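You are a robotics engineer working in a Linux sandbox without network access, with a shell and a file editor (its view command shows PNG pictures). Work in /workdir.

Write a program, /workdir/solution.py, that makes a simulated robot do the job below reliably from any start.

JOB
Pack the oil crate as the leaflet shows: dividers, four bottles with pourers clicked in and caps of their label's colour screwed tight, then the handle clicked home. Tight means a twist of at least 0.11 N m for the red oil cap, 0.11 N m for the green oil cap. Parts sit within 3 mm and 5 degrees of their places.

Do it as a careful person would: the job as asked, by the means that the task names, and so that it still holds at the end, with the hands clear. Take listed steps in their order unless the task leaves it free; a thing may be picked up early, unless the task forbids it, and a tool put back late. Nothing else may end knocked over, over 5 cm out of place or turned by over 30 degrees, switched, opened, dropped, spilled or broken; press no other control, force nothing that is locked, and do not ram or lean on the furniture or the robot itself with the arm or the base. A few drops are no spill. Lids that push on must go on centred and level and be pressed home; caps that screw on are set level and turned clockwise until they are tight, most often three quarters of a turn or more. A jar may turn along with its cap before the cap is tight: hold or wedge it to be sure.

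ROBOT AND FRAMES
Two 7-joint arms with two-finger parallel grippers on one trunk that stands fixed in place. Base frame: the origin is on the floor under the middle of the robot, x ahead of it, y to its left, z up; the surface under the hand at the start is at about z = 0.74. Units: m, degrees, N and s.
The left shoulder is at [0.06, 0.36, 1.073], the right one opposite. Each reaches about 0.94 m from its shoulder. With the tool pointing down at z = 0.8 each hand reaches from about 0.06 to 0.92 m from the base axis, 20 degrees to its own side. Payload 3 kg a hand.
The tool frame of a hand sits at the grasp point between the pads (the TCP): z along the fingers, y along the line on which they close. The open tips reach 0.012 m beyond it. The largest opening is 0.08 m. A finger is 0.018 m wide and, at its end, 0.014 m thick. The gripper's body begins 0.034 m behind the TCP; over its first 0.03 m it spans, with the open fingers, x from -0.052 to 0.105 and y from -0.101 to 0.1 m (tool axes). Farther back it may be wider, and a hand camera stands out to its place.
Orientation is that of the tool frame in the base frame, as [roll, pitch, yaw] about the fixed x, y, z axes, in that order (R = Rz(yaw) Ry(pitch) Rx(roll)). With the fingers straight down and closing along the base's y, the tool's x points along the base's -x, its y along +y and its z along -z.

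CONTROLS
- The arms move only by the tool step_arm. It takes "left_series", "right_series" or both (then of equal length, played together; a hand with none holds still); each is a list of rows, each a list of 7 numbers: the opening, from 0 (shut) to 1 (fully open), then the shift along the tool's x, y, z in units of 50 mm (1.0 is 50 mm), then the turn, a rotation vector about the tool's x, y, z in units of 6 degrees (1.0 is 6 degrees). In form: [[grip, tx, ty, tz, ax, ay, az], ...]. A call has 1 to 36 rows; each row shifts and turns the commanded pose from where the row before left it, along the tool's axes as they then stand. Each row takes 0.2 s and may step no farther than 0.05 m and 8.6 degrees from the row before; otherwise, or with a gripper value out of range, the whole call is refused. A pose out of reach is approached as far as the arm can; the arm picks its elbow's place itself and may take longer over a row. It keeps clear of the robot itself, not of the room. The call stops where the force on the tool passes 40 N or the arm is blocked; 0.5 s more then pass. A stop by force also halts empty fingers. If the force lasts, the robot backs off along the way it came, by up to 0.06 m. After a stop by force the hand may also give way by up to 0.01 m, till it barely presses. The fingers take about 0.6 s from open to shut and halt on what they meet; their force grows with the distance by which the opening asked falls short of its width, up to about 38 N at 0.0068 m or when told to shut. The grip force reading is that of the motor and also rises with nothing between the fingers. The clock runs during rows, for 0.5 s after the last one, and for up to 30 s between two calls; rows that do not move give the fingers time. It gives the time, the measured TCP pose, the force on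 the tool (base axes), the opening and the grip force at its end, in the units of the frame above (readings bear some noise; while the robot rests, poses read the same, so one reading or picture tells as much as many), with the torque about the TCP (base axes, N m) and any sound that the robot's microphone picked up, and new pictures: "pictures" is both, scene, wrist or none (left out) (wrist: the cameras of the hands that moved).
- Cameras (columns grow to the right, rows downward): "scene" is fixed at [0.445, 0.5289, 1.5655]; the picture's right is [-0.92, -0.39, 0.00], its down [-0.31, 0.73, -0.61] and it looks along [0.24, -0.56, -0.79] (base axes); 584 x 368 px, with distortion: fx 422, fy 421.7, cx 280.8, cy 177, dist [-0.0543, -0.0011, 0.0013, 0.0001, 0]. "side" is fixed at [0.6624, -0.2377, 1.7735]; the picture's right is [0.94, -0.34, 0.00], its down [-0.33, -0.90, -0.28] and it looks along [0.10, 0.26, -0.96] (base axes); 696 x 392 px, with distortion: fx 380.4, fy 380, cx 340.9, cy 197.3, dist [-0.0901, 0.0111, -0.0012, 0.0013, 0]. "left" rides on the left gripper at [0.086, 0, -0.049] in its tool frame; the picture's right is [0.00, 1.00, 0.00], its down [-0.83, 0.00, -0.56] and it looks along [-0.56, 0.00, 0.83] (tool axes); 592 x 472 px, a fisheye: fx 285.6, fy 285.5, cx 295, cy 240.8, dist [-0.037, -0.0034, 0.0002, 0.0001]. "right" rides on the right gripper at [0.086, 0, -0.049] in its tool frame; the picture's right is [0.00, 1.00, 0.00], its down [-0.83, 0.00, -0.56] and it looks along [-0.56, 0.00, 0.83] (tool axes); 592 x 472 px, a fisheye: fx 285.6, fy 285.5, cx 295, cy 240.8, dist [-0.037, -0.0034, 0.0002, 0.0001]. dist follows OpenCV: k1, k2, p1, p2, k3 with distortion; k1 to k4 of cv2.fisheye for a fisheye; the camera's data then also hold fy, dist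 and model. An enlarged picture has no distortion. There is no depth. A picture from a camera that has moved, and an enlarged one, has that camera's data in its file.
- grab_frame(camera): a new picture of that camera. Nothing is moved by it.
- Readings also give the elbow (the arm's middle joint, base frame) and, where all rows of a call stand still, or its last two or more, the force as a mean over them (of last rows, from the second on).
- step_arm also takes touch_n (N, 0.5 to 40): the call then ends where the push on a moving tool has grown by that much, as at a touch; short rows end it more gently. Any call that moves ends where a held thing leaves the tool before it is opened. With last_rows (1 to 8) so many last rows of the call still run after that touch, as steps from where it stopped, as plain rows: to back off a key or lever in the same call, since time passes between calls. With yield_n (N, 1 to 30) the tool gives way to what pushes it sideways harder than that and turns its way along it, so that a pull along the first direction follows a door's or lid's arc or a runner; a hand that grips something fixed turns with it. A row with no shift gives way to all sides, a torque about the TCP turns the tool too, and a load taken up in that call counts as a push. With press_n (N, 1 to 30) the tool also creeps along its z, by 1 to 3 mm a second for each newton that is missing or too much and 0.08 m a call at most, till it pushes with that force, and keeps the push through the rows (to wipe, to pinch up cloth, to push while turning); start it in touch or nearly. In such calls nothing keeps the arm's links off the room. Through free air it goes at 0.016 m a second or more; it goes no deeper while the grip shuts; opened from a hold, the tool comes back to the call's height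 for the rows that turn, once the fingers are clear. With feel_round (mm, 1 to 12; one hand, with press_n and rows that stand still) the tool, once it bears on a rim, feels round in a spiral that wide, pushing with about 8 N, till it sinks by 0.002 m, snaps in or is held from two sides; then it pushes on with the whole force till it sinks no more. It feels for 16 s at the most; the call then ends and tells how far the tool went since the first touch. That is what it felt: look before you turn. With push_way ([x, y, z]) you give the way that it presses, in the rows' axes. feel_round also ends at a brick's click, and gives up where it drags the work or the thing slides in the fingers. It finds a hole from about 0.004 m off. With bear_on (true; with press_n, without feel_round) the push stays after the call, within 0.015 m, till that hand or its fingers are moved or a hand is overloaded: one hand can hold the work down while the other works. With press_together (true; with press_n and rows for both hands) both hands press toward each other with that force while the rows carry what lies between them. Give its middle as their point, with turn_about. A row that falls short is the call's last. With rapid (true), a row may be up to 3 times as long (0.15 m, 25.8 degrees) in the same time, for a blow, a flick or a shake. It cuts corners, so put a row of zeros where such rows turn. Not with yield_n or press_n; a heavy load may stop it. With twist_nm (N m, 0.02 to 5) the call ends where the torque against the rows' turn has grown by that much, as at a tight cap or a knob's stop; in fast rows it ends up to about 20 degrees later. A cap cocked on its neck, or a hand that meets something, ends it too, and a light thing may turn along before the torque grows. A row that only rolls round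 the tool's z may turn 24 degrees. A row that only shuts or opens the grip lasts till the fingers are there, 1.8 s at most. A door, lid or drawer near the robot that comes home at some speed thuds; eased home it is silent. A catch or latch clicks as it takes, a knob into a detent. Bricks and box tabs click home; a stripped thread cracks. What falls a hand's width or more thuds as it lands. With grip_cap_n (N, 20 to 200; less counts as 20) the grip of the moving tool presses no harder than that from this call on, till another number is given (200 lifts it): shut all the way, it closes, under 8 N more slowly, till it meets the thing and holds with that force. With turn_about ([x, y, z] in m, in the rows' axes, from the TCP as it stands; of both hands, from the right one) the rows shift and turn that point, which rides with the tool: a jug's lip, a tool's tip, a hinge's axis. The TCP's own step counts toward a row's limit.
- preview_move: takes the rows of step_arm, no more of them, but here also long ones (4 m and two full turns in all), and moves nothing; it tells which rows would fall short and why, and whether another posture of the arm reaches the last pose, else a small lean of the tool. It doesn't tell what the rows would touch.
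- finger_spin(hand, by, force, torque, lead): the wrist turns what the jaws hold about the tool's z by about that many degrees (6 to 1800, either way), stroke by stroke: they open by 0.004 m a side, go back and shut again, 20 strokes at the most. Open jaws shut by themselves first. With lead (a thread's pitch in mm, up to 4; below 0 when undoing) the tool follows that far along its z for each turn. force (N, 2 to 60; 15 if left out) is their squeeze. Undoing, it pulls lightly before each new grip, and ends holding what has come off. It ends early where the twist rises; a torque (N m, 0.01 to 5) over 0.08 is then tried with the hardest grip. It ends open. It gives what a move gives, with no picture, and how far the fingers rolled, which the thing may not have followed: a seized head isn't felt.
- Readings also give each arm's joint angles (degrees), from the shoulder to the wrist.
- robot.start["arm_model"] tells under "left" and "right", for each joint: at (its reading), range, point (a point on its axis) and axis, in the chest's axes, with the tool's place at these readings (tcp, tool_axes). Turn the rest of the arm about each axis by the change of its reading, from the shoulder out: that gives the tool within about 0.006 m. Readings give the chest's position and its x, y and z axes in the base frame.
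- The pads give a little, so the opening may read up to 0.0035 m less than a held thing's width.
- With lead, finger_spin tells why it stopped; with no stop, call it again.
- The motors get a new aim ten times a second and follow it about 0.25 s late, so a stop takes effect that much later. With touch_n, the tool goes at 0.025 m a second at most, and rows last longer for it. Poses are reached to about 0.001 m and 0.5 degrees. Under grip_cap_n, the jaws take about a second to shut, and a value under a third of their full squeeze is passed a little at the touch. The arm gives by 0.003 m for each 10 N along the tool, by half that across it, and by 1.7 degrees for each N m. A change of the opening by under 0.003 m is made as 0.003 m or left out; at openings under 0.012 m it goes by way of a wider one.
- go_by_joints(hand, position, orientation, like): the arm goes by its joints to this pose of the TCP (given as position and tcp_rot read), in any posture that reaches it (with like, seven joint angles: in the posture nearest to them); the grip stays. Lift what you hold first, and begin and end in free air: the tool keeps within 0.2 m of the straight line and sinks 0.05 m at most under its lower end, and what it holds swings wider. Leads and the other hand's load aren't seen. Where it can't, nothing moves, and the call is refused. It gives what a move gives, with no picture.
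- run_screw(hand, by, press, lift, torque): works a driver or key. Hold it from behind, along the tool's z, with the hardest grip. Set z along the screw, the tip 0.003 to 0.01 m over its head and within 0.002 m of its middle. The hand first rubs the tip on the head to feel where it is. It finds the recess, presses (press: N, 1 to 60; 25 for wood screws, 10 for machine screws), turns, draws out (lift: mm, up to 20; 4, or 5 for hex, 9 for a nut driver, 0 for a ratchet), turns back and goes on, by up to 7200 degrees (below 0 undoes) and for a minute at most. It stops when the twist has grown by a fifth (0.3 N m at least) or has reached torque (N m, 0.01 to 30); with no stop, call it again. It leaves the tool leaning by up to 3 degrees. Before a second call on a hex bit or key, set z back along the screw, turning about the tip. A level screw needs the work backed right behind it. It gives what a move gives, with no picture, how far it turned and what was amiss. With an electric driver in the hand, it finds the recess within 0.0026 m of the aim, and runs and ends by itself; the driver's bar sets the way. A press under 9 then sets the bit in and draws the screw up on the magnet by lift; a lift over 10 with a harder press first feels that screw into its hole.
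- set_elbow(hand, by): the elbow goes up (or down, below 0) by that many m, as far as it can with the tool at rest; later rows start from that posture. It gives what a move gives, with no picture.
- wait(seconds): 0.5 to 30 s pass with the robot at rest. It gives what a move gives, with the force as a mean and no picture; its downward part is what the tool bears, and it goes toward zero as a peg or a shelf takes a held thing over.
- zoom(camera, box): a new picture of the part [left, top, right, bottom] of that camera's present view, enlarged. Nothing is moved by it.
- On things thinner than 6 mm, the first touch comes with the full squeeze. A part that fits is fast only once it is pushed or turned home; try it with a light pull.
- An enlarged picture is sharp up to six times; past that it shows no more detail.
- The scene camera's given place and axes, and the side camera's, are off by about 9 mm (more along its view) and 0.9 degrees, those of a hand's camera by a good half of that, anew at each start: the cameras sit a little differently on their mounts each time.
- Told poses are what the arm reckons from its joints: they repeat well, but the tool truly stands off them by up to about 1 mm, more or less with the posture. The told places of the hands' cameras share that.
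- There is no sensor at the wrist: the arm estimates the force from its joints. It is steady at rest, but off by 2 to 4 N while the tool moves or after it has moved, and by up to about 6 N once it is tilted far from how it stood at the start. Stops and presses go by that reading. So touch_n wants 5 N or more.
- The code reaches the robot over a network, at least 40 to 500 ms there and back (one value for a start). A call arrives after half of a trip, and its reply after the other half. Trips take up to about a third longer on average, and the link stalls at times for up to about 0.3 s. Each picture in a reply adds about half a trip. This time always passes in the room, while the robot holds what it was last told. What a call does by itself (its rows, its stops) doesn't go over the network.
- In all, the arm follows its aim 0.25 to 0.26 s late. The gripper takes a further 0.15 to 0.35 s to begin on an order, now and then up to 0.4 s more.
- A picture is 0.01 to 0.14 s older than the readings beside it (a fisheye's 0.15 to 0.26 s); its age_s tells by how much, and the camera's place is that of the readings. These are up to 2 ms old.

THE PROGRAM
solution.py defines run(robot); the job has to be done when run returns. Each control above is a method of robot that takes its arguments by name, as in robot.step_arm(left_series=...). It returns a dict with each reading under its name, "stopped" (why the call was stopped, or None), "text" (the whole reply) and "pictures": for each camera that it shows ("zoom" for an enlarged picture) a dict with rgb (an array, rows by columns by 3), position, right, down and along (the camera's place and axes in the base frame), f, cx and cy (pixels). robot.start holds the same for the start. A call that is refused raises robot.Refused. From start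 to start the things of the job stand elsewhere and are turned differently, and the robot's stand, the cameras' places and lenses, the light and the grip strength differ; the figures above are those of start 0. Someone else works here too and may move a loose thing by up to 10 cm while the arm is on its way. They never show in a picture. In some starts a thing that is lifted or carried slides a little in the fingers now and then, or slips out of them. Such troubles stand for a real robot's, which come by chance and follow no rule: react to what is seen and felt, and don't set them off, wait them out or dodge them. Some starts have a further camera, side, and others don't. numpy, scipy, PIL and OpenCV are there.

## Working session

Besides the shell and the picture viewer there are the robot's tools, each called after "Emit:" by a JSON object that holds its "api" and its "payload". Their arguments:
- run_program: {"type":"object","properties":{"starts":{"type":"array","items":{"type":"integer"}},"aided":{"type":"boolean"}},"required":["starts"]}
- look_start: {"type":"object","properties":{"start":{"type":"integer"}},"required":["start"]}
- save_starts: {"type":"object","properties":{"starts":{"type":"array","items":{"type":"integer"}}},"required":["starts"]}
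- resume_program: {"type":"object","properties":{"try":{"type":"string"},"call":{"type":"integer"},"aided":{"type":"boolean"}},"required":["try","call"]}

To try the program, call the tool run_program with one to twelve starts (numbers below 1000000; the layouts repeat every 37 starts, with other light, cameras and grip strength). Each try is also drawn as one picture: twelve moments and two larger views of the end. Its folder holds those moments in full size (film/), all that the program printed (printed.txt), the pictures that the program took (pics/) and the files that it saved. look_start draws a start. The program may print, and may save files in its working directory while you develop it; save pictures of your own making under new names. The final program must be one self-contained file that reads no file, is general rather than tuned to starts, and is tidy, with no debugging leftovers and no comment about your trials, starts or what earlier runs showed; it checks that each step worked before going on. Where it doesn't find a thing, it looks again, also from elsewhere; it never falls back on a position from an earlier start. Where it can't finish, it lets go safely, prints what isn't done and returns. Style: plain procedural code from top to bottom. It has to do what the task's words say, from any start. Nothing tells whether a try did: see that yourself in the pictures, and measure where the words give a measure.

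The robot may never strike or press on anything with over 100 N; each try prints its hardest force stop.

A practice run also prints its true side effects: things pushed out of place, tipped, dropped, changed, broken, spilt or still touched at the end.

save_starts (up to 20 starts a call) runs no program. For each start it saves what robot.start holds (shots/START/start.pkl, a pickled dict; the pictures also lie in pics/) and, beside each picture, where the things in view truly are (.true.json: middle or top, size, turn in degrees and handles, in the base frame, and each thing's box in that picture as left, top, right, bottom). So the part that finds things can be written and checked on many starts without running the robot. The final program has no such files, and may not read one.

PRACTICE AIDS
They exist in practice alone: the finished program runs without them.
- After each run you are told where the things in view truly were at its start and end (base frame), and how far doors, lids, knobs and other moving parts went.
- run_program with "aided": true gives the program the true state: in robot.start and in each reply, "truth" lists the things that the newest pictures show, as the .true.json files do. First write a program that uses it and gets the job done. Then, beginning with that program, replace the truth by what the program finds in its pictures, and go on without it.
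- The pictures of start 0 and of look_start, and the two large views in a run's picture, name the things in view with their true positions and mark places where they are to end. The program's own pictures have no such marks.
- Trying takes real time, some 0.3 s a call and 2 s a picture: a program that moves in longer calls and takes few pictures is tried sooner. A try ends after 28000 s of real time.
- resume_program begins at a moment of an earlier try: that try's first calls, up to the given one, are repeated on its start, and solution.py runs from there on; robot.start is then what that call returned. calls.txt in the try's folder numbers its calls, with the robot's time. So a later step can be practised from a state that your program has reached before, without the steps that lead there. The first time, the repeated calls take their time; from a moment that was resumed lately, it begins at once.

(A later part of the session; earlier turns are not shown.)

```bash
cd /workdir; cat src/a_geom.py
```

```text
"""Packs the oil crate: dividers, bottles, pourers, caps, then the handle.

The hand cameras are calibrated on the fingers and the crate. Parts are found by
colour in several views and measured by fitting their edges, before each grip and
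again in the hand. Each step is checked by depth, force and sight. Units: m, degrees.
"""
from dataclasses import dataclass
from itertools import product
from types import SimpleNamespace

import cv2
import numpy as np
from scipy.spatial import cKDTree
from scipy.spatial.transform import Rotation

HANDS = ("left", "right")
SHOULDER = {"left": np.array([0.06, 0.36, 1.073]), "right": np.array([0.06, -0.36, 1.073])}
TABLE = 0.74
TRAY = TABLE + 0.005
UP = np.array([0.0, 0.0, 1.0])

# All that the program knows while it runs; run() fills it.
world = SimpleNamespace()


@dataclass(eq=False)
class Thing:
    kind: str
    pose: np.ndarray
    holder: str = None          # the hand that holds it
    grip: np.ndarray = None     # its pose in the axes of that hand's tool
    origin: np.ndarray = None   # its pose before it was last taken
    seat: object = None         # where it is packed


# ---------------------------------------------------------------- poses

def vec(*values):
    return np.array(values, float)


def heading(yaw):
    return vec(np.cos(np.radians(yaw)), np.sin(np.radians(yaw)), 0)


def bearing(v):
    return np.degrees(np.arctan2(v[1], v[0]))


def wrap(angle, period=360):
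    return (angle + period / 2) % period - period / 2


def frame(place=(0, 0, 0), turn=(0, 0, 0)):
    """A 4 x 4 pose from a place and a rotation vector in degrees."""
    pose = np.eye(4)
    pose[:3, :3] = Rotation.from_rotvec(np.radians(turn)).as_matrix()
    pose[:3, 3] = place
    return pose


def frames(places, turns):
    poses = np.tile(np.eye(4), (len(places), 1, 1))
    poses[:, :3, :3], poses[:, :3, 3] = turns.as_matrix(), places
    return poses


def upright(x, y, z, yaw=0.0):
    return frame((x, y, z), (0, 0, yaw))


def inverse(pose):
    return np.linalg.inv(pose)


def apply(pose, points):
    return np.asarray(points) @ pose[:3, :3].T + pose[:3, 3]


def shifted(pose, by):
    return frame(by) @ pose


def turn_of(pose):
    return np.degrees(Rotation.from_matrix(pose[:3, :3]).as_rotvec())


def tilt_of(pose):
    return np.degrees(np.arccos(np.clip(pose[2, 2], -1, 1)))


def slant_of(pose):
    return min(tilt_of(pose), 180 - tilt_of(pose))


def yaw_of(pose):
    return bearing(pose[:3, 0])


def apart(a, b):
    """Level distance between the places of two poses."""
    return np.linalg.norm(a[:2, 3] - b[:2, 3])


def grid(*axes):
    return np.stack(np.meshgrid(*axes, indexing="ij"), -1).reshape(-1, len(axes))


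def span(half, step):
    count = round(half / step)
    return np.arange(-count, count + 1) * step


# ---------------------------------------------------------------- shapes of the parts

def prism(outline, low, high, tint, pose=np.eye(4), smooth=False):
    """A convex solid: an outline in mm, counter-clockwise, drawn out along z."""
    outline, low, high = np.array(outline) / 1000, low / 1000, high / 1000
    count = len(outline)
    sides = np.roll(outline, -1, axis=0) - outline
    normals = np.c_[sides[:, 1], -sides[:, 0], np.zeros(count)]
    normals = np.vstack([normals / np.linalg.norm(normals, axis=1)[:, None], -UP, UP]) @ pose[:3, :3].T
    foot = apply(pose, np.c_[outline, np.full(count, low)])
    top = apply(pose, np.c_[outline, np.full(count, high)])
    edges = []
    for i in range(count):
        j = (i + 1) % count
        edges += [(foot[i], foot[j], normals[i], normals[-2], False),
                  (top[i], top[j], normals[i], normals[-1], False),
                  (foot[j], top[j], normals[i], normals[j], smooth)]
    offsets = (normals * np.vstack([foot, foot[:1], top[:1]])).sum(1)
    return SimpleNamespace(normals=normals, offsets=offsets, edges=edges, tint=tint, corners=np.vstack([foot, top]))


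def block(xs, ys, zs, tint=None, pose=np.eye(4)):
    (x0, x1), (y0, y1) = sorted(xs), sorted(ys)
    return prism([(x0, y0), (x1, y0), (x1, y1), (x0, y1)], *sorted(zs), tint, pose)


def drum(radius, low, high, tint, pose=np.eye(4)):
    return prism([radius * heading(a)[:2] for a in np.arange(0, 360, 15)], low, high, tint, pose, True)


def rounded(half, radius, low, high, tint):
    outline = [(half - radius) * 2 ** 0.5 * heading(45 + k)[:2] + radius * heading(k + a)[:2]
               for k in (0, 90, 180, 270) for a in (0, 30, 60, 90)]
    return prism(outline, low, high, tint, smooth=True)


def depth_in(solid, points):
    return (solid.offsets - points @ solid.normals.T).min(-1)


def shape(solids, step):
    """Samples the edges of some solids, and fills them with points; solids without a tint show no edge."""
    rows, tints = [], []
    for solid in solids:
        for a, b, first, second, smooth in solid.edges if solid.tint else ():
            length = np.linalg.norm(b - a)
            count = max(1, round(length / step), min(4, int(length / 0.0012)) * (len(solid.edges) < 20))
            points = a + ((np.arange(count) + 0.5) / count)[:, None] * (b - a)
            for other in solids:
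                if other is not solid and other.tint:
                    points = points[depth_in(other, points) < -1e-5]
            rows += [np.r_[point, (b - a) / length, first, second, smooth] for point in points]
            tints += [solid.tint] * len(points)
    rows = np.array(rows)
    corners = np.vstack([solid.corners for solid in solids])
    low, high = corners.min(0), corners.max(0)
    cloud = grid(*[np.linspace(a + 1e-4, b - 1e-4, int((b - a) / 0.009) + 2) for a, b in zip(low, high)])
    cloud = cloud[np.any([depth_in(solid, cloud) > 0 for solid in solids], axis=0)]
    return SimpleNamespace(solids=solids, points=rows[:, :3], tangents=rows[:, 3:6], faces=(rows[:, 6:9], rows[:, 9:12]),
                           smooth=rows[:, 12] > 0, tints=np.array(tints), main_tint=max(sorted(set(tints)), key=tints.count),
                           low=low, high=high, middle=(low + high) / 2, hull=block(*1000 * np.array([low, high]).T), cloud=np.vstack([cloud, corners]))


def crate_shape():
    """The sockets lie on its x axis."""
    solids = [block((-52, 52), (-52, 52), (0, 8))]
    for k in range(4):
        side = upright(0, 0, 0, 90 * k)
        solids += [block((51.2, 60), (3.1, 60), (0, 66), "pine", side), block((51.2, 60), (-51.2, -3.1), (0, 66), "pine", side),
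                   block((54.9, 60), (-3.1, 3.1), (0, 66), "pine", side)]
        if k % 2 == 0:
            solids += [block((67, 70.5), (-14.3, 14.3), (31, 60), "brass", side), block((60, 67), (10.3, 14.3), (31, 60), "brass", side),
                       block((60, 67), (-14.3, -10.3), (31, 60), "brass", side)]
    return shape(solids, 0.005)


def divider_shape():
    """The slot opens toward its z axis."""
    half = [(3, 0), (54, 0), (54, 56), (5, 56), (3, 54)]
    halves = [prism(half, -2.5, 2.5, "pine", upright(0, 0, 0, yaw) @ frame(turn=(90, 0, 0))) for yaw in (0, 180)]
    return shape(halves + [block((-3, 3), (-2.5, 2.5), (0, 28), "pine")], 0.005)


def bottle_shape(colour):
    """The white labels face along its y axis."""
    labels = [block((-17, 17), (side * 22, side * 23.3), (40.5, 70.5), "any") for side in (1, -1)]
    return shape([rounded(22.5, 8, 0, 98, None), drum(15, 98, 112, None), drum(12.4, 112, 128, "glass"),
                  drum(8, 128.02, 128.04, "any"), rounded(23, 8, 28, 80, colour)] + labels, 0.004)


def handle_shape():
    bar = frame((0, 0, 0.15), (0, 90, 0))
    return shape([block((60.5, 66), (-9, 9), (0, 160), "walnut"), block((-66, -60.5), (-9, 9), (0, 160), "walnut"),
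                  drum(6.5, -60.5, 60.5, "walnut", bar)], 0.005)


SHAPES = {
    "crate": crate_shape(),
    "divider": divider_shape(),
    "red bottle": bottle_shape("red"),
    "green bottle": bottle_shape("green"),
    "pourer": shape([drum(6.2, 0, 1.5, None), drum(7.7, 1.5, 9, "white"), drum(11.4, 9, 12, "white"),
                     drum(6.6, 12, 23, "white"), drum(3, 23.02, 23.04, "any")], 0.003),
    "red cap": shape([drum(16.25, 0, 29, "red"), drum(15.6, 29, 30, "red")], 0.004),
    "green cap": shape([drum(16.25, 0, 29, "green"), drum(15.6, 29, 30, "green")], 0.004),
    "handle": handle_shape(),
}
```

```bash
cd /workdir; cat src/e_table.py; sed -n 1,400p src/d_find.py
```

```text
# ---------------------------------------------------------------- the table and its trays

TRAY_HALF = vec(0.15, 0.125)

# Half sizes and heights of the stands in which some parts come.
STANDS = {"divider": ((0.04, 0.012), 0.017), "handle": ((0.076, 0.018), 0.03)}


def find_trays(views, cells):
    dark = layer(views, cells, "tray", TABLE + 0.008)[0]
    reach = span(0.23, CELL)
    points = grid(reach, reach, [0.0])
    yaws, scores = np.arange(-15, 16, 1.5), []
    for yaw in yaws:
        outside = (abs(apply(upright(0, 0, 0, -yaw), points)[:, :2]) - TRAY_HALF).max(1).reshape(len(reach), -1)
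        kernel = (-np.sign(outside) * (abs(outside) < 0.02)).astype(np.float32)
        scores.append(cv2.filter2D(dark, -1, kernel / kernel.clip(0).sum(), borderType=cv2.BORDER_CONSTANT))
    scores, trays = np.array(scores), []
    for _ in range(2):
        turn, *place = np.unravel_index(scores.argmax(), scores.shape)
        if scores.max() < 0.3:
            break
        trays.append(upright(*cells[tuple(place)][:2], TABLE, yaws[turn]))
        scores[:, np.linalg.norm(cells - cells[tuple(place)], axis=2) < 0.24] = 0
    return trays


def off_tray(points):
    """Level distance from the nearest tray's outline; below zero on a tray."""
    distances = [(abs(apply(inverse(tray), points)[..., :2]) - TRAY_HALF).max(-1) for tray in world.trays]
    return np.min(distances + [np.ones(points.shape[:-1])], axis=0)


def level_at(points):
    return np.where(off_tray(points) < 0, TRAY, TABLE)[()]


def room_at(points):
    """How far the level surface goes on around each point."""
    return sample(world.room, (points[..., 1::-1] - (AREA[1][0], AREA[0][0])) / CELL)


def map_table(views):
    """Maps where there is level room, and what stands in the hands' way besides the parts."""
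    cells = cells_of(AREA)
    outside = off_tray(cells)
    xs, ys = cells[..., 0], cells[..., 1]
    across = (ys[0] > ys[outside < 0].min() - 0.14) & (ys[0] < ys[outside < 0].max() + 0.14)
    wood = layer(views, cells, "table", TABLE)[0]
    profile = np.median((wood + layer(views, cells, "bright", TABLE)[0])[:, across], axis=1)
    front = xs[2:-2, 0][np.argmax((profile[4:] - profile[:-4]) * (abs(xs[2:-2, 0] - xs[outside < 0].min() + 0.08) < 0.075))]

    parts = np.vstack([cloud_of(thing) for thing in world.things])
    near_part = cKDTree(parts[:, :2]).query(cells[..., :2], distance_upper_bound=0.03)[0] < 0.03
    strange = ((wood < 0.3) & (outside > 0.006) & ~near_part & (xs > front)).astype(np.uint8)
    strange = cv2.blur(strange.astype(np.float32), (21, 21)) > 0.5
    heights = np.minimum(0.01 + 1.2 * CELL * np.cumsum(strange, axis=0), 0.22) * strange
    heights[(outside > -0.012) & (outside < 0.002)] = 0.012
    for pose, half, height in world.stands:
        heights[(abs(apply(inverse(pose), cells)[..., :2]) < half).all(-1)] = height

    level = (heights == 0) & (xs > front) & (xs < xs[outside < 0].max()) & across
    world.room = cv2.distanceTransform(np.pad(level, 1).astype(np.uint8), cv2.DIST_L2, 5)[1:-1, 1:-1] * CELL
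    world.fixtures = (cells + (TABLE + heights)[..., None] * UP)[::4, ::4][heights[::4, ::4] > 0]


# ---------------------------------------------------------------- finding things

CELL = 0.002
AREA = ((0.38, 1.08), (-0.78, 0.62))

# For each kind, the usual ways for it to rest: its turn, the period of its yaw, and (height, tint) of telling cuts through it.
RESTS = {
    "crate": [((0, 0, 0), 180, [(0.057, "pine"), (0.05, "brass")])],
    "red bottle": [((0, 0, 0), 180, [(0.124, "glass"), (0.045, "red")])],
    "green bottle": [((0, 0, 0), 180, [(0.124, "glass"), (0.045, "green")])],
    "handle": [((0, 0, 0), 180, [(0.15, "walnut"), (0.11, "walnut"), (0.06, "walnut")])],
    "divider": [((0, 0, 0), 180, [(0.052, "pine"), (0.035, "pine")]), ((180, 0, 0), 180, [(0.052, "pine"), (0.035, "pine")])],
    "red cap": [((0, 0, 0), 0, [(0.026, "red")]), ((0, 90, 0), 360, [(0.016, "red")])],
    "green cap": [((0, 0, 0), 0, [(0.026, "green")]), ((0, 90, 0), 360, [(0.016, "green")])],
    "pourer": [((0, 0, 0), 0, [(0.0105, "white")]), ((0, 112, 0), 360, [(0.0105, "white")]), ((0, 64, 0), 360, [(0.0105, "white")])],
}
COUNTS = {"crate": 1, "red bottle": 2, "green bottle": 2, "handle": 1, "divider": 2, "red cap": 2, "green cap": 2, "pourer": 4}

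# The quality of a fit from which on a thing counts as still there, as newly found, and as needing no better fit.
FAIR_FIT = {"crate": 0.45, "bottle": 0.33, "handle": 0.35, "divider": 0.38, "cap": 0.38, "pourer": 0.4}
GOOD_FIT = {"crate": 0.45, "bottle": 0.35, "handle": 0.4, "divider": 0.5, "cap": 0.55, "pourer": 0.55}
CLEAR_FIT = {"crate": 0.72, "bottle": 0.45, "handle": 0.55, "divider": 0.65, "cap": 0.7, "pourer": 0.7}


def family(thing):
    return thing.kind.split()[-1]


def middle_of(thing):
    return apply(thing.pose, SHAPES[thing.kind].middle)


def cloud_of(thing):
    return apply(thing.pose, SHAPES[thing.kind].cloud)


def resting(kind, turn):
    """The pose of a kind that rests on z = 0 with this turn, its middle over the origin."""
    pose = frame(turn=turn)
    middle = apply(pose, SHAPES[kind].middle)
    return shifted(pose, (-middle[0], -middle[1], -apply(pose, SHAPES[kind].cloud)[:, 2].min()))


def cells_of(area):
    xs, ys = [np.arange(low, high, CELL) for low, high in area]
    return grid(xs, ys, [0.0]).reshape(len(xs), len(ys), 3)


def layer(views, cells, tint, height):
    """The mean likeness to a tint over the views in a level cut through the room, and the weight of those views."""
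    total, weights = np.zeros(cells.shape[:2], np.float32), np.zeros(cells.shape[:2], np.float32)
    coarse = cells[::4, ::4] + height * UP

    def spread_out(values):
        to_fine = np.array([[0.25, 0, 0], [0, 0.25, 0]])
        return cv2.warpAffine(values.astype(np.float32), to_fine, total.shape[::-1], flags=cv2.INTER_LINEAR | cv2.WARP_INVERSE_MAP,
                              borderMode=cv2.BORDER_REPLICATE)

    for view in views:
        rays = apply(inverse(view.tool), coarse) - world.mount[view.hand][:3, 3]
        spots = project(view, coarse)
        clear = in_picture(view, spots) & (rays[..., 2] > -0.85 * rays[..., 0])
        weight = spread_out(clear / (1 + (np.linalg.norm(rays, axis=-1) / 0.4) ** 4))
        total += weight * cv2.remap(tint_map(view, tint), spread_out(spots), None, cv2.INTER_LINEAR)
        weights += weight
    return total / (weights + 0.1), weights


def stencil(kind, pose, height, tint):
    """A kernel that favours the tint in a cut through the thing, and disfavours it round about."""
    model = SHAPES[kind]
    reach = span(np.linalg.norm(model.high - model.low) / 2 + 0.016, CELL)
    points = apply(inverse(pose), grid(reach, reach, [height]))
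    inside, solid = np.zeros(len(points), bool), np.zeros(len(points), bool)
    for part in model.solids:
        within = depth_in(part, points) > 0
        solid |= within
        inside |= within & (part.tint == tint)
    inside, solid = [mask.reshape(len(reach), -1).astype(np.uint8) for mask in (inside, solid)]
    if kind == "crate":
        solid = cv2.morphologyEx(solid, cv2.MORPH_CLOSE, np.ones((55, 55), np.uint8), borderValue=0)
    distance = cv2.distanceTransform(1 - solid, cv2.DIST_L2, 3) * CELL
    around = (distance > 0.005) & (distance < 0.014)
    return (inside / inside.sum() - 0.8 * around / around.sum()).astype(np.float32)


def guesses(kind, views, area, limit):
    """Likely poses of a kind, grouped by place, best first."""
    cells = cells_of(area)
    maps = []
    for turn, period, cuts in RESTS[kind]:
        rest = resting(kind, turn)
        layers = [(layer(views, cells, tint, TABLE + 0.003 + height)[0], stencil(kind, rest, height, tint)) for height, tint in cuts]
        yaws = np.arange(0, period, 6 if kind in ("crate", "divider", "handle") else 20) if period else [0]
        best, best_yaw = np.full(cells.shape[:2], -1.0), np.zeros(cells.shape[:2])
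        for yaw in yaws:
            score = 0
            for likeness, kernel in layers:
                spin = cv2.getRotationMatrix2D(((len(kernel) - 1) / 2,) * 2, float(yaw), 1)
                score = score + np.log(np.maximum(cv2.filter2D(likeness, -1, cv2.warpAffine(kernel, spin, kernel.shape)), 0) + 0.05)
            score = np.exp(score / len(layers)) - 0.05
            best_yaw[score > best] = yaw
            best = np.maximum(best, score)
        maps.append((rest, best, best_yaw))
    behind_trays = cells[..., 0] > max((tray[0, 3] + TRAY_HALF[0] + 0.01 for tray in world.trays), default=np.inf)
    for _ in range(limit):
        overall = np.max([best for _, best, _ in maps], axis=0)
        top = np.unravel_index((overall * np.where(behind_trays, 0.3, 1)).argmax(), overall.shape)
        if overall[top] < 0.08:
            return
        near = np.linalg.norm(cells - cells[top], axis=2) < (0.03 if kind in ("crate", "handle", "divider") else 0.016)
        poses = []
        for rest, best, best_yaw in maps:
            peak = np.unravel_index((best * near).argmax(), near.shape)
            if best[peak] > 0.6 * overall[top]:
                poses.append(upright(*cells[peak][:2], level_at(cells[peak]), best_yaw[peak]) @ rest)
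            best[near] = 0
        yield poses


def is_round(thing):
    return family(thing) in ("cap", "pourer")


def nearest_views(thing, views, count):
    points = cloud_of(thing)[::7]
    merit = [in_sight(view, points, thing).mean() * view.focal[0] / np.linalg.norm(camera_of(view)[:3, 3] - middle_of(thing))
             for view in views]
    return [views[k] for k in np.argsort(merit)[::-1][:count] if merit[k] > 0.3 * max(merit)]


def fit_resting(thing, views, shift, turn, rise=0.002):
    """Fits a thing that rests on a level surface; returns its pose and the quality of the fit."""
    slant = slant_of(thing.pose)
    turn = 0 if is_round(thing) and slant < 10 else turn
    sway = 6 if thing.kind == "divider" and slant < 20 and not thing.seat else 0
    pivot = upright(*middle_of(thing) - (0.022 * UP if sway else 0), yaw_of(thing.pose))
    pose, quality, count = fit_pose(thing, views, (shift, shift, 0, sway * (len(views) < 3), 0, turn), (0.005, 0.005, rise, sway / 3, 0, turn), pivot)
    return pose, quality * min(1, count / 30)


def is_inside_another(thing):
    core = middle_of(thing) + 0.5 * (cloud_of(thing) - middle_of(thing))
    return any((depth_in(SHAPES[other.kind].hull, apply(inverse(other.pose), core)) > 0).mean() > 0.25 for other in world.things)


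def turned_in_place(kind, pose, turn):
    """The pose after a turn about the thing's middle, in its own axes."""
    return pose @ frame(SHAPES[kind].middle, turn) @ frame(-SHAPES[kind].middle)


def look_alikes(kind, pose):
    """The poses that a guess can't tell from its own."""
    if "bottle" in kind:
        turns = [(0, 0, 45), (0, 0, 90), (0, 0, 135)]
    elif slant_of(pose) > 20:
        turns = [180 * pose[2, :3]]
    else:
        turns = [(180, 0, 0)] * (kind == "pourer")
    return [pose] + [turned_in_place(kind, pose, turn) for turn in turns]


def judge(kind, poses, views):
    """Fits each guess at one place, and returns the best as a thing with the quality of its fit."""
    best, best_quality = None, -1
    for pose in poses:
        thing = Thing(kind, pose)
        if is_inside_another(thing):
            continue
        turn = 8 if kind in ("crate", "divider", "handle") else 25
        thing.pose, quality = fit_resting(thing, nearest_views(thing, views, 4), 0.008, turn)
        quality += 0.04 * (tilt_of(pose) < 10 and is_round(thing))
        if quality > best_quality and not is_inside_another(thing):
            best, best_quality = thing, quality
    return best, best_quality


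def resting_fits(views, kind, area, hints):
    """Things of a kind that rest in a usual way, or as hinted, each with the quality of its fit."""
    for pose in hints:
        yield judge(kind, [pose], views)
    for poses in guesses(kind, views, area, 2 * missing_count(kind) + 5):
        yield judge(kind, [alike for pose in poses for alike in look_alikes(kind, pose)], views)


def unexplained(view, tints):
    """A copy of the view in which the known things speak neither for these tints nor much against them."""
    maps = {tint: tint_map(view, tint).copy() for tint in tints}
    for thing in world.things:
        for solid in SHAPES[thing.kind].solids:
            spots = project(view, apply(pose_in(thing, view), solid.corners))
            for likeness in maps.values():
                cv2.fillConvexPoly(likeness, cv2.convexHull(spots.astype(np.int32)), 0.25)
    return SimpleNamespace(**{**vars(view), "maps": maps})


def likely_places(views, model, area, limit):
    """Places above the table where a patch of the model's main tint stands out, best first."""
    cells, heights = cells_of(area), TABLE + np.arange(0.005, 0.13, 0.01)
    patch = (min(12, int(model.high[2] / 2 / CELL)),) * 2
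    layers = [layer(views, cells, model.main_tint, height)[0] for height in heights]
    merit = np.array([cv2.blur(cut, patch) - 0.8 * cv2.blur(cut, (6 * patch[0],) * 2) for cut in layers])
    for _ in range(limit):
        level, *top = np.unravel_index(merit.argmax(), merit.shape)
        yield cells[tuple(top)] + heights[level] * UP
        merit[:, np.linalg.norm(cells - cells[tuple(top)], axis=2) < 0.06] = -1


def silhouette_scores(model, views, poses, gap):
    """For many poses at once: how well the tints show just inside the model's contours, and not just outside."""
    pick = np.flatnonzero(model.tints != "any")[::len(model.points) // (150 if model.smooth.any() else 60)]
    points, faces = model.points[pick], [face[pick] for face in model.faces]
    outward = gap * sum(faces) / np.linalg.norm(sum(faces), axis=1)[:, None]
    sides = [np.c_[points + side * outward, np.ones(len(points))].astype(np.float32) for side in (-1, 1)]
    scores = []
    for view in views:
        seen = (inverse(camera_of(view)) @ poses)[:, :3].astype(np.float32)
        eyes = -np.einsum("nij,ni->nj", seen[:, :, :3], seen[:, :, 3])
        first, second = [eyes @ face.T > (points * face).sum(1) for face in faces]
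        for tint, likeness in view.maps.items():
            rows, columns = np.nonzero((first != second) & (model.tints[pick] == tint))
            spots = [pixels(view, (side @ seen.swapaxes(1, 2))[rows, columns])[:, ::-1] for side in sides]
            inner, outer = [likeness[tuple(np.rint(spot).astype(int).clip(0, np.array(likeness.shape) - 1).T)] for spot in spots]
            scores.append(np.bincount(rows, inner * (1 - 0.8 * outer), len(poses)) / (np.bincount(rows, minlength=len(poses)) + 1))
    lowest = (poses[:, 2, :3] @ model.cloud[::5].T).min(1) + poses[:, 2, 3]
    return np.mean(scores, axis=0) * ramp(lowest - TABLE, -0.02, -0.003)


def breed_pose(model, views, place):
    """The best pose of a model at a place and its score, bred from random ones by ever smaller changes."""
    dice, count, brood = np.random.default_rng(0), 6000, 20
    points = model.points[model.tints == model.main_tint]
    anchors = points.mean(0) + 0.8 * dice.random((count, 1)) ** 2 * (dice.choice(points, count) - points.mean(0))
    turns = Rotation.from_quat(dice.normal(size=(count, 4)))
    poses = frames(dice.normal(place, 0.008, (count, 3)) - turns.apply(anchors), turns)
    scores = silhouette_scores(model, views, poses, 0.007)
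    for kept, spread in zip((200, 120, 80, 60, 40, 30, 20, 20), np.geomspace(1, 0.2, 8)):
        poses = np.repeat(poses[np.argsort(-scores)[:kept]], brood, axis=0)
        changes = spread * dice.normal(size=(len(poses), 6))
        changes[::brood] = 0
        poses = poses @ frames(model.middle + 0.006 * changes[:, :3], Rotation.from_rotvec(0.2 * changes[:, 3:])) @ frame(-model.middle)
        scores = silhouette_scores(model, views, poses, 0.002 + 0.005 * spread)
        best = scores.reshape(kept, brood).argmax(1) + brood * np.arange(kept)
        poses, scores = poses[best], scores[best]
    return poses[scores.argmax()], scores.max()


def fit_freely(thing, views):
    """Fits a thing that may lie or lean in any way; returns the quality of the fit, less a handicap for that freedom."""
    spin = 0 if is_round(thing) else 1
    for ranges in ((0.005, 0.005, 0.005, 0, 0, 0), (0, 0, 0, 8, 8, 12 * spin), (0,) * 6):
        pivot = thing.pose @ frame(SHAPES[thing.kind].middle)
        thing.pose, quality, count = fit_pose(thing, views, ranges, (0.005, 0.005, 0.005, 5, 5, 5 * spin), pivot)
    return quality * min(1, count / 30) - 0.06


def fallen_fits(views, kind, area):
    """Things of a kind that lie or lean in any way, each with the quality of its fit."""
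    model = SHAPES[kind]
    masked = [unexplained(view, set(model.tints) - {"any"}) for view in views]
    bred = [breed_pose(model, nearest_views(Thing(kind, frame(place - model.middle)), masked, 5) or masked, place)
            for place in likely_places(masked, model, area, 8)]
    for pose, _ in sorted(bred, key=lambda both: -both[1])[:3]:
        for alike in look_alikes(kind, pose) if "bottle" in kind else (pose, turned_in_place(kind, pose, (180, 0, 0))):
            thing = Thing(kind, alike)
            yield thing, fit_freely(thing, nearest_views(thing, views, 5))


def around(place, reach):
    return [(middle - reach, middle + reach) for middle in place[:2]]


def missing_count(kind):
    return COUNTS[kind] - sum(thing.kind == kind for thing in world.things)


def accept(fits, least):
    for thing, quality in sorted(fits, key=lambda fit: -fit[1]):
        if thing and quality > least[family(thing)] and missing_count(thing.kind) and not is_inside_another(thing):
            world.things.append(thing)


def find_missing(views, kind, area=AREA, hints=()):
    """Looks in the views for the things of a kind that aren't known; adds and returns those found.

    A big part that fits a usual rest only fairly may in truth have fallen, so the better fit decides.
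    """
    known, fits = len(world.things), []
    for fit in resting_fits(views, kind, area, hints) if missing_count(kind) else ():
        fits.append(fit)
        accept([fit], CLEAR_FIT)
        if not missing_count(kind):
            break
    if kind.split()[-1] in ("cap", "pourer"):
        accept(fits, GOOD_FIT)
    if missing_count(kind) and kind != "crate":
        fits += fallen_fits(views, kind, area)
    accept(fits, GOOD_FIT)
    return world.things[known:]
```

```bash
cd /workdir; cat src/c_fit.py | sed -n 1,175p; cat dev/dv.py; cat dev/t29.py; cat dev/fv.py | head -40
```

```text
def ramp(values, zero, one):
    return np.clip((values - zero) / (one - zero), 0, 1)


def tint_map(view, tint):
    """How much each pixel looks like a material, judged against the wood of the table."""
    if tint not in view.maps:
        light, red, yellow = np.moveaxis(view.image - world.wood[view.hand], 2, 0)
        pale = ramp(red, -0.05, -0.1) * ramp(red, -0.3, -0.22) * ramp(yellow, -0.07, -0.13)
        if tint == "red":
            likeness = ramp(red, 0.2, 0.4) * ramp(yellow - 0.3 * red, -0.14, -0.24)
        elif tint == "green":
            likeness = ramp(red, -0.2, -0.36)
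        elif tint == "white":
            likeness = pale * (0.6 + 0.4 * ramp(light, -0.5, -0.2))
        elif tint == "pine":
            likeness = ramp(red, 0.035, 0.075) * ramp(red, 0.38, 0.3) * ramp(yellow, -0.04, 0.02) * ramp(yellow, 0.34, 0.26)
        elif tint == "walnut":
            likeness = ramp(red + 0.4 * yellow, 0.03, 0.08) * ramp(red, 0.42, 0.32) * ramp(light, 0.0, -0.2) * ramp(yellow, 0.34, 0.26)
        elif tint == "brass":
            likeness = ramp(yellow - red, 0.05, 0.16) * ramp(red, -0.2, -0.12)
        elif tint == "glass":
            likeness = ramp(red, -0.02, -0.06) * ramp(red, -0.26, -0.18) * ramp(yellow, -0.1, -0.04) * ramp(light, -0.9, -0.6)
        elif tint == "table":
            likeness = ramp(abs(red), 0.1, 0.06) * ramp(abs(yellow - 0.01), 0.12, 0.07) * ramp(light, -0.6, -0.4)
        elif tint == "tray":
            likeness = ramp(light, -0.2, -0.35) * ramp(yellow, -0.08, -0.14)
        elif tint == "bright":
            likeness = light + 2 * yellow
        else:
            likeness = np.ones_like(light)
        view.maps[tint] = likeness.astype(np.float32)
    return view.maps[tint]


# ---------------------------------------------------------------- fitting edges

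def pose_in(thing, view):
    """Where a thing was when the picture was taken: a held one rides with its tool."""
    return view.tool @ thing.grip if thing.holder == view.hand else thing.pose


def in_sight(view, points, apart_from):
    """Which points are in the picture and behind neither the hand nor a known thing."""
    eye = camera_of(view)[:3, 3]
    seen = in_picture(view, project(view, points)) & ~behind_hand(view, points)
    for other in world.things:
        if other is not apart_from and seen.any():
            back = inverse(pose_in(other, view))
            own_eye, own_points = apply(back, eye), apply(back, points)
            near = seen & hidden(own_eye, own_points, [SHAPES[other.kind].hull])
            if near.any():
                seen[near] = ~hidden(own_eye, own_points[near], SHAPES[other.kind].solids)
    return seen


def outline(view, thing, pose, limit=400):
    """Samples of the edges that the thing would show at this pose, in its own axes."""
    model = SHAPES[thing.kind]
    eye = apply(inverse(pose), camera_of(view)[:3, 3])
    first, second = [((eye - model.points) * face).sum(1) > 0 for face in model.faces]
    keep = np.flatnonzero(np.where(model.smooth, first != second, first | second))
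    keep = keep[~hidden(eye, model.points[keep], model.solids)]
    keep = keep[in_sight(view, apply(pose, model.points[keep]), thing)]
    keep = keep[np.unique(np.linspace(0, len(keep) - 1, min(limit, len(keep))).astype(int))]
    return SimpleNamespace(view=view, points=model.points[keep], tangents=model.tangents[keep], tints=model.tints[keep],
                           inward=-(model.faces[0] + model.faces[1])[keep], crease=(first & second)[keep])


def trace(edges, pose):
    """Pixel places of edge samples at a pose in the camera's axes, and their normals toward the inside."""
    spots = pixels(edges.view, apply(pose, edges.points))
    along = pixels(edges.view, apply(pose, edges.points + 1e-4 * edges.tangents)) - spots
    inward = pixels(edges.view, apply(pose, edges.points + 1e-4 * edges.inward)) - spots
    normals = along[:, ::-1] * [1, -1] / (np.linalg.norm(along, axis=1)[:, None] + 1e-12)
    return spots, normals * np.where((normals * inward).sum(1) < 0, -1, 1)[:, None]


def tint_at(edges, spots):
    likeness = np.zeros(spots.shape[:-1], np.float32)
    for tint in set(edges.tints):
        likeness[edges.tints == tint] = sample(tint_map(edges.view, tint), spots[edges.tints == tint])
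    return likeness


def contrast(edges, spots, normals, gap):
    """The step across each sample, and how well the colours on its two sides suit the thing."""
    image = edges.view.image
    spots, near, far = [values.astype(np.float32) for values in (spots, gap * normals, np.maximum(gap, 2.5) * normals)]
    step = np.sqrt((sample(image, spots + near) - sample(image, spots - near)) ** 2 @ np.ones(3, np.float32))
    inner, outer = tint_at(edges, spots + far), tint_at(edges, spots - far)
    either = edges.crease[:, None] | (edges.tints == "any")[:, None]
    return step, 0.15 + 0.85 * np.where(either, np.maximum(inner, outer), inner * (1 - 0.4 * outer))


def slopes(all_edges, poses, values, free):
    """How the samples' pixels move with each of the free values."""
    moved = []
    for nudged in [values] + [values + 1e-5 * np.eye(len(values))[k] for k in free]:
        moved.append(np.vstack([pixels(edges.view, apply(pose, edges.points)) for edges, pose in zip(all_edges, poses(nudged))]))
    rates = (np.stack(moved[1:], -1) - moved[0][..., None]) / 1e-5
    return np.split(rates, np.cumsum([len(edges.points) for edges in all_edges])[:-1])


def search(all_edges, poses, values, ranges):
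    """Tries a grid of values within the ranges and returns those under which the edges show best."""
    free = np.flatnonzero(ranges)
    count = {1: 20, 2: 12, 3: 7, 4: 4}[len(free)]
    tries = grid(*[span(ranges[k], ranges[k] / count) for k in free])
    score = np.zeros(len(tries))
    for edges, pose, rates in zip(all_edges, poses(values), slopes(all_edges, poses, values, free)):
        spots, normals = trace(edges, pose)
        stride = np.linalg.norm(np.einsum("nik,ni->nk", rates, normals) * ranges[free] / count, axis=1)
        gap = np.clip(0.7 * stride, 1.3, 8)[:, None, None]
        step, suits = contrast(edges, spots[:, None] + tries @ rates.swapaxes(1, 2), normals[:, None], gap)
        score += ramp(stride, 0, 0.3 * stride.max() + 1e-9) @ (step / (step + 0.15) * suits)
    best = values.copy()
    best[free] += tries[np.argmax(score * (1 - 0.03 * ((tries / ranges[free]) ** 2).sum(1)))]
    return best


def nearest_edge(edges, pose, window):
    """Offset in pixels to the likeliest edge across each sample, and a weight for it."""
    spots, normals = trace(edges, pose)
    offsets = span(2 * window + 1, 0.5)
    line = spots[:, None] + normals[:, None] * offsets[:, None]
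    sideways = normals[:, None, ::-1] * [1, -1]
    step, suits = np.mean([contrast(edges, line + k * sideways, normals[:, None], 1.0) for k in (-1.2, 0, 1.2)], axis=0)
    peak = (step >= np.roll(step, -1, 1)) & (step > np.roll(step, 1, 1))
    peak[:, [0, -1]] = False
    best = np.clip((peak * suits * step / (step + 0.15) * np.exp(-0.5 * (offsets / window) ** 2)).argmax(1), 1, len(offsets) - 2)
    rows = np.arange(len(best))
    before, top, after = step[rows, best - 1], step[rows, best], step[rows, best + 1]
    offset = offsets[best] + peak[rows, best] * 0.25 * (before - after) / np.minimum(before - 2 * top + after, -1e-6)
    return offset, peak[rows, best] * suits[rows, best] * ramp(top, 0.025, 0.1), normals


def settle(all_edges, poses, values, spreads, windows):
    """Robust least squares on the edges; returns the values and the share of the samples that agree."""
    free = np.flatnonzero(spreads)
    values, start = values.copy(), values[free]
    for window in windows:
        found = [nearest_edge(edges, pose, window) for edges, pose in zip(all_edges, poses(values))]
        offset, weight, normals = [np.concatenate(part) for part in zip(*found)]
        rates = np.einsum("nik,ni->nk", np.vstack(slopes(all_edges, poses, values, free)), normals)
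        stiffness, change = 1 / spreads[free] ** 2, np.zeros(len(free))
        for scale in (1, 0.6, 0.4):
            weighted = rates.T * weight / (1 + ((offset - rates @ change) / (window * scale)) ** 2) ** 2
            change = np.linalg.solve(weighted @ rates + np.diag(stiffness), weighted @ offset + stiffness * (start - values[free]))
        values[free] += change
    return values, np.mean(weight * ramp(abs(offset - rates @ change), 2.0, 1.0))


def fit_pose(thing, views, ranges, spreads, pivot=None):
    """Fits a thing to its edges. Ranges and spreads are shifts and turns in the pivot's axes.

    Returns the pose (of a held thing: in the tool's axes), how well it fits, and how many samples told.
    """
    pose = thing.grip if thing.holder else thing.pose
    pivot = frame(apply(pose, SHAPES[thing.kind].middle)) if pivot is None else pivot
    bases = [pose_in(thing, view) @ inverse(pose) for view in views]
    ranges, spreads = np.array(ranges, float), np.array(spreads, float)
    quality = count = 0
    for scale in (1, 0.25, 0):
        if scale and not ranges.any():
            continue
        seen = [(outline(view, thing, base @ pose, 400 if scale == 0 else 40 + 120 // len(views)), inverse(camera_of(view)) @ base)
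                for view, base in zip(views, bases)]
        seen = [(edges, lens) for edges, lens in seen if len(edges.points) > 5]
        if not seen:
            return pose, 0, 0

        def moved(values):
"""drop data set"""
from pv import *
def view_of(t,ref):
    (n,c),h,place,w=ref;p=picture(t,n,c);return make_view(h,p,place,w)
def drops(t):
    d=pickle.load(open(f'/workdir/runs/{t}/drops.pkl','rb'));vars(world).update(unplain(d['world'],{}))
    d['views']=[view_of(t,r) for r in d['survey']];d['near']=[(x,[view_of(t,r) for r in rs]) for x,rs in d['close']];return d
TRIES=sorted(f.split('/')[-2] for f in glob.glob('/workdir/runs/03[6-9]_*/drops.pkl'))
def crop(v,p,size=.1,out=300):
    c=project(v,np.array([p]))[0];h=size*285/np.linalg.norm(camera_of(v)[:3,3]-p);k=out/2/h
    return cv2.warpAffine(bgr(v),np.array([[k,0,out/2-k*c[0]],[0,k,out/2-k*c[1]]]),(out,out),flags=cv2.INTER_CUBIC)
if __name__=='__main__':
    ims=[];lab=[]
    for t in TRIES:
        d=drops(t)
        for x,vs in d['near']:
            if 3<x['tilt']<177 and vs:
                ims.append(crop(vs[len(vs)//2],np.array(x['centre']),.11,280));lab.append('%s %s t%d'%(t[9:],kind_of(x),x['tilt']))
    print(len(ims));montage(ims,7,'/workdir/view/a.png',None,lab)
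"""take_stock on the drop data set"""
from dv import *
for t in (sys.argv[1:] or TRIES):
    d=drops(t);t0=time.time();m=take_stock(d['views']);out=[]
    T=[x for x in d['truth'] if 'tray' not in x['name'] and 'leaflet' not in x['name']]
    for th in world.things:
        c=min([x for x in T if kind_of(x)==th.kind],key=lambda x:np.linalg.norm(x['centre']-middle_of(th)));e=(middle_of(th)-c['centre'])*1e3
        if abs(e).max()>2.5 or abs(tilt_of(th.pose)-c['tilt'])>4: out.append('%s %s t%.0f/%.0f'%(th.kind,e.round(1),tilt_of(th.pose),c['tilt']))
    print(t,'%.0fs'%(time.time()-t0),'missing',m,out,flush=True)
    exec(open('hook.py').read().split('def plain')[1].split('def unplain')[0].join(['def plain','']))
    pickle.dump(plain({k:v for k,v in vars(world).items() if k not in('robot','reading')},{}),open(f'/workdir/runs/{t}/state9999.pkl','wb'))
"""replay of logged fits: load(try) -> records; setup(rec) -> thing, views"""
from base import *
import json,base
def load(t):
    R=[]
    with open(f'/workdir/runs/{t}/fits.pkl','rb') as f:
        while True:
            try: R.append(pickle.load(f));R[-1]['try']=t
            except EOFError: return R
def unplain(o,memo):
    if id(o) in memo: return memo[id(o)]
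    if isinstance(o,SimpleNamespace):
        n=memo[id(o)]=Thing(None,None) if o.is_thing else SimpleNamespace();n.__dict__.update({k:unplain(v,memo) for k,v in vars(o).items() if k!='is_thing'});return n
    if isinstance(o,list): return [unplain(x,memo) for x in o]
    if isinstance(o,dict): return {k:unplain(v,memo) for k,v in o.items()}
    return o
INDEX={}
def picture(t,n,c):
    if (t,c) not in INDEX:
        INDEX[t,c]={int(cv2.imread(f)[::7,::7].astype(int).sum()):f[:-4] for f in glob.glob(f'/workdir/runs/{t}/pics/*_{c}.png')}
    b=INDEX[t,c].get(n) or f'/workdir/runs/{t}/pics/{n:03d}_{c}';p=json.load(open(b+'.json'));p['rgb']=cv2.imread(b+'.png')[...,::-1].copy();return p
def setup(r):
    vars(world).update(unplain(r['world'],{}));vs=[]
    for (n,c),h,place,w in r['views']:
        p=picture(r['try'],n,c);v=make_view(h,p,place,w);v.rgb=p['rgb'];vs.append(v)
    return world.things[r['i']],vs
def kind(r): return r['world']['things'][r['i']].kind
def held(r): return bool(r['world']['things'][r['i']].holder)
def apply_result(t,res):
    if t.holder: t.grip=res[0]
    else: t.pose=res[0]
def show(recs,out='a',cols=4,size=460,refit=False):
    ims=[];lab=[]
    for r in recs:
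        t,vs=setup(r);res=fit_pose(t,vs,*r['args']) if refit else r['result'];apply_result(t,res)
        ims.append(overlay(vs[-1],t,None,size));lab.append('%s %d %s q%.2f'%(r['try'][-7:],r['n'],t.kind,res[1]))
    montage(ims,cols,f'/workdir/view/{out}.png',None,lab)
if __name__=='__main__':
    recs=[]
    for a in sys.argv[1:]:
```

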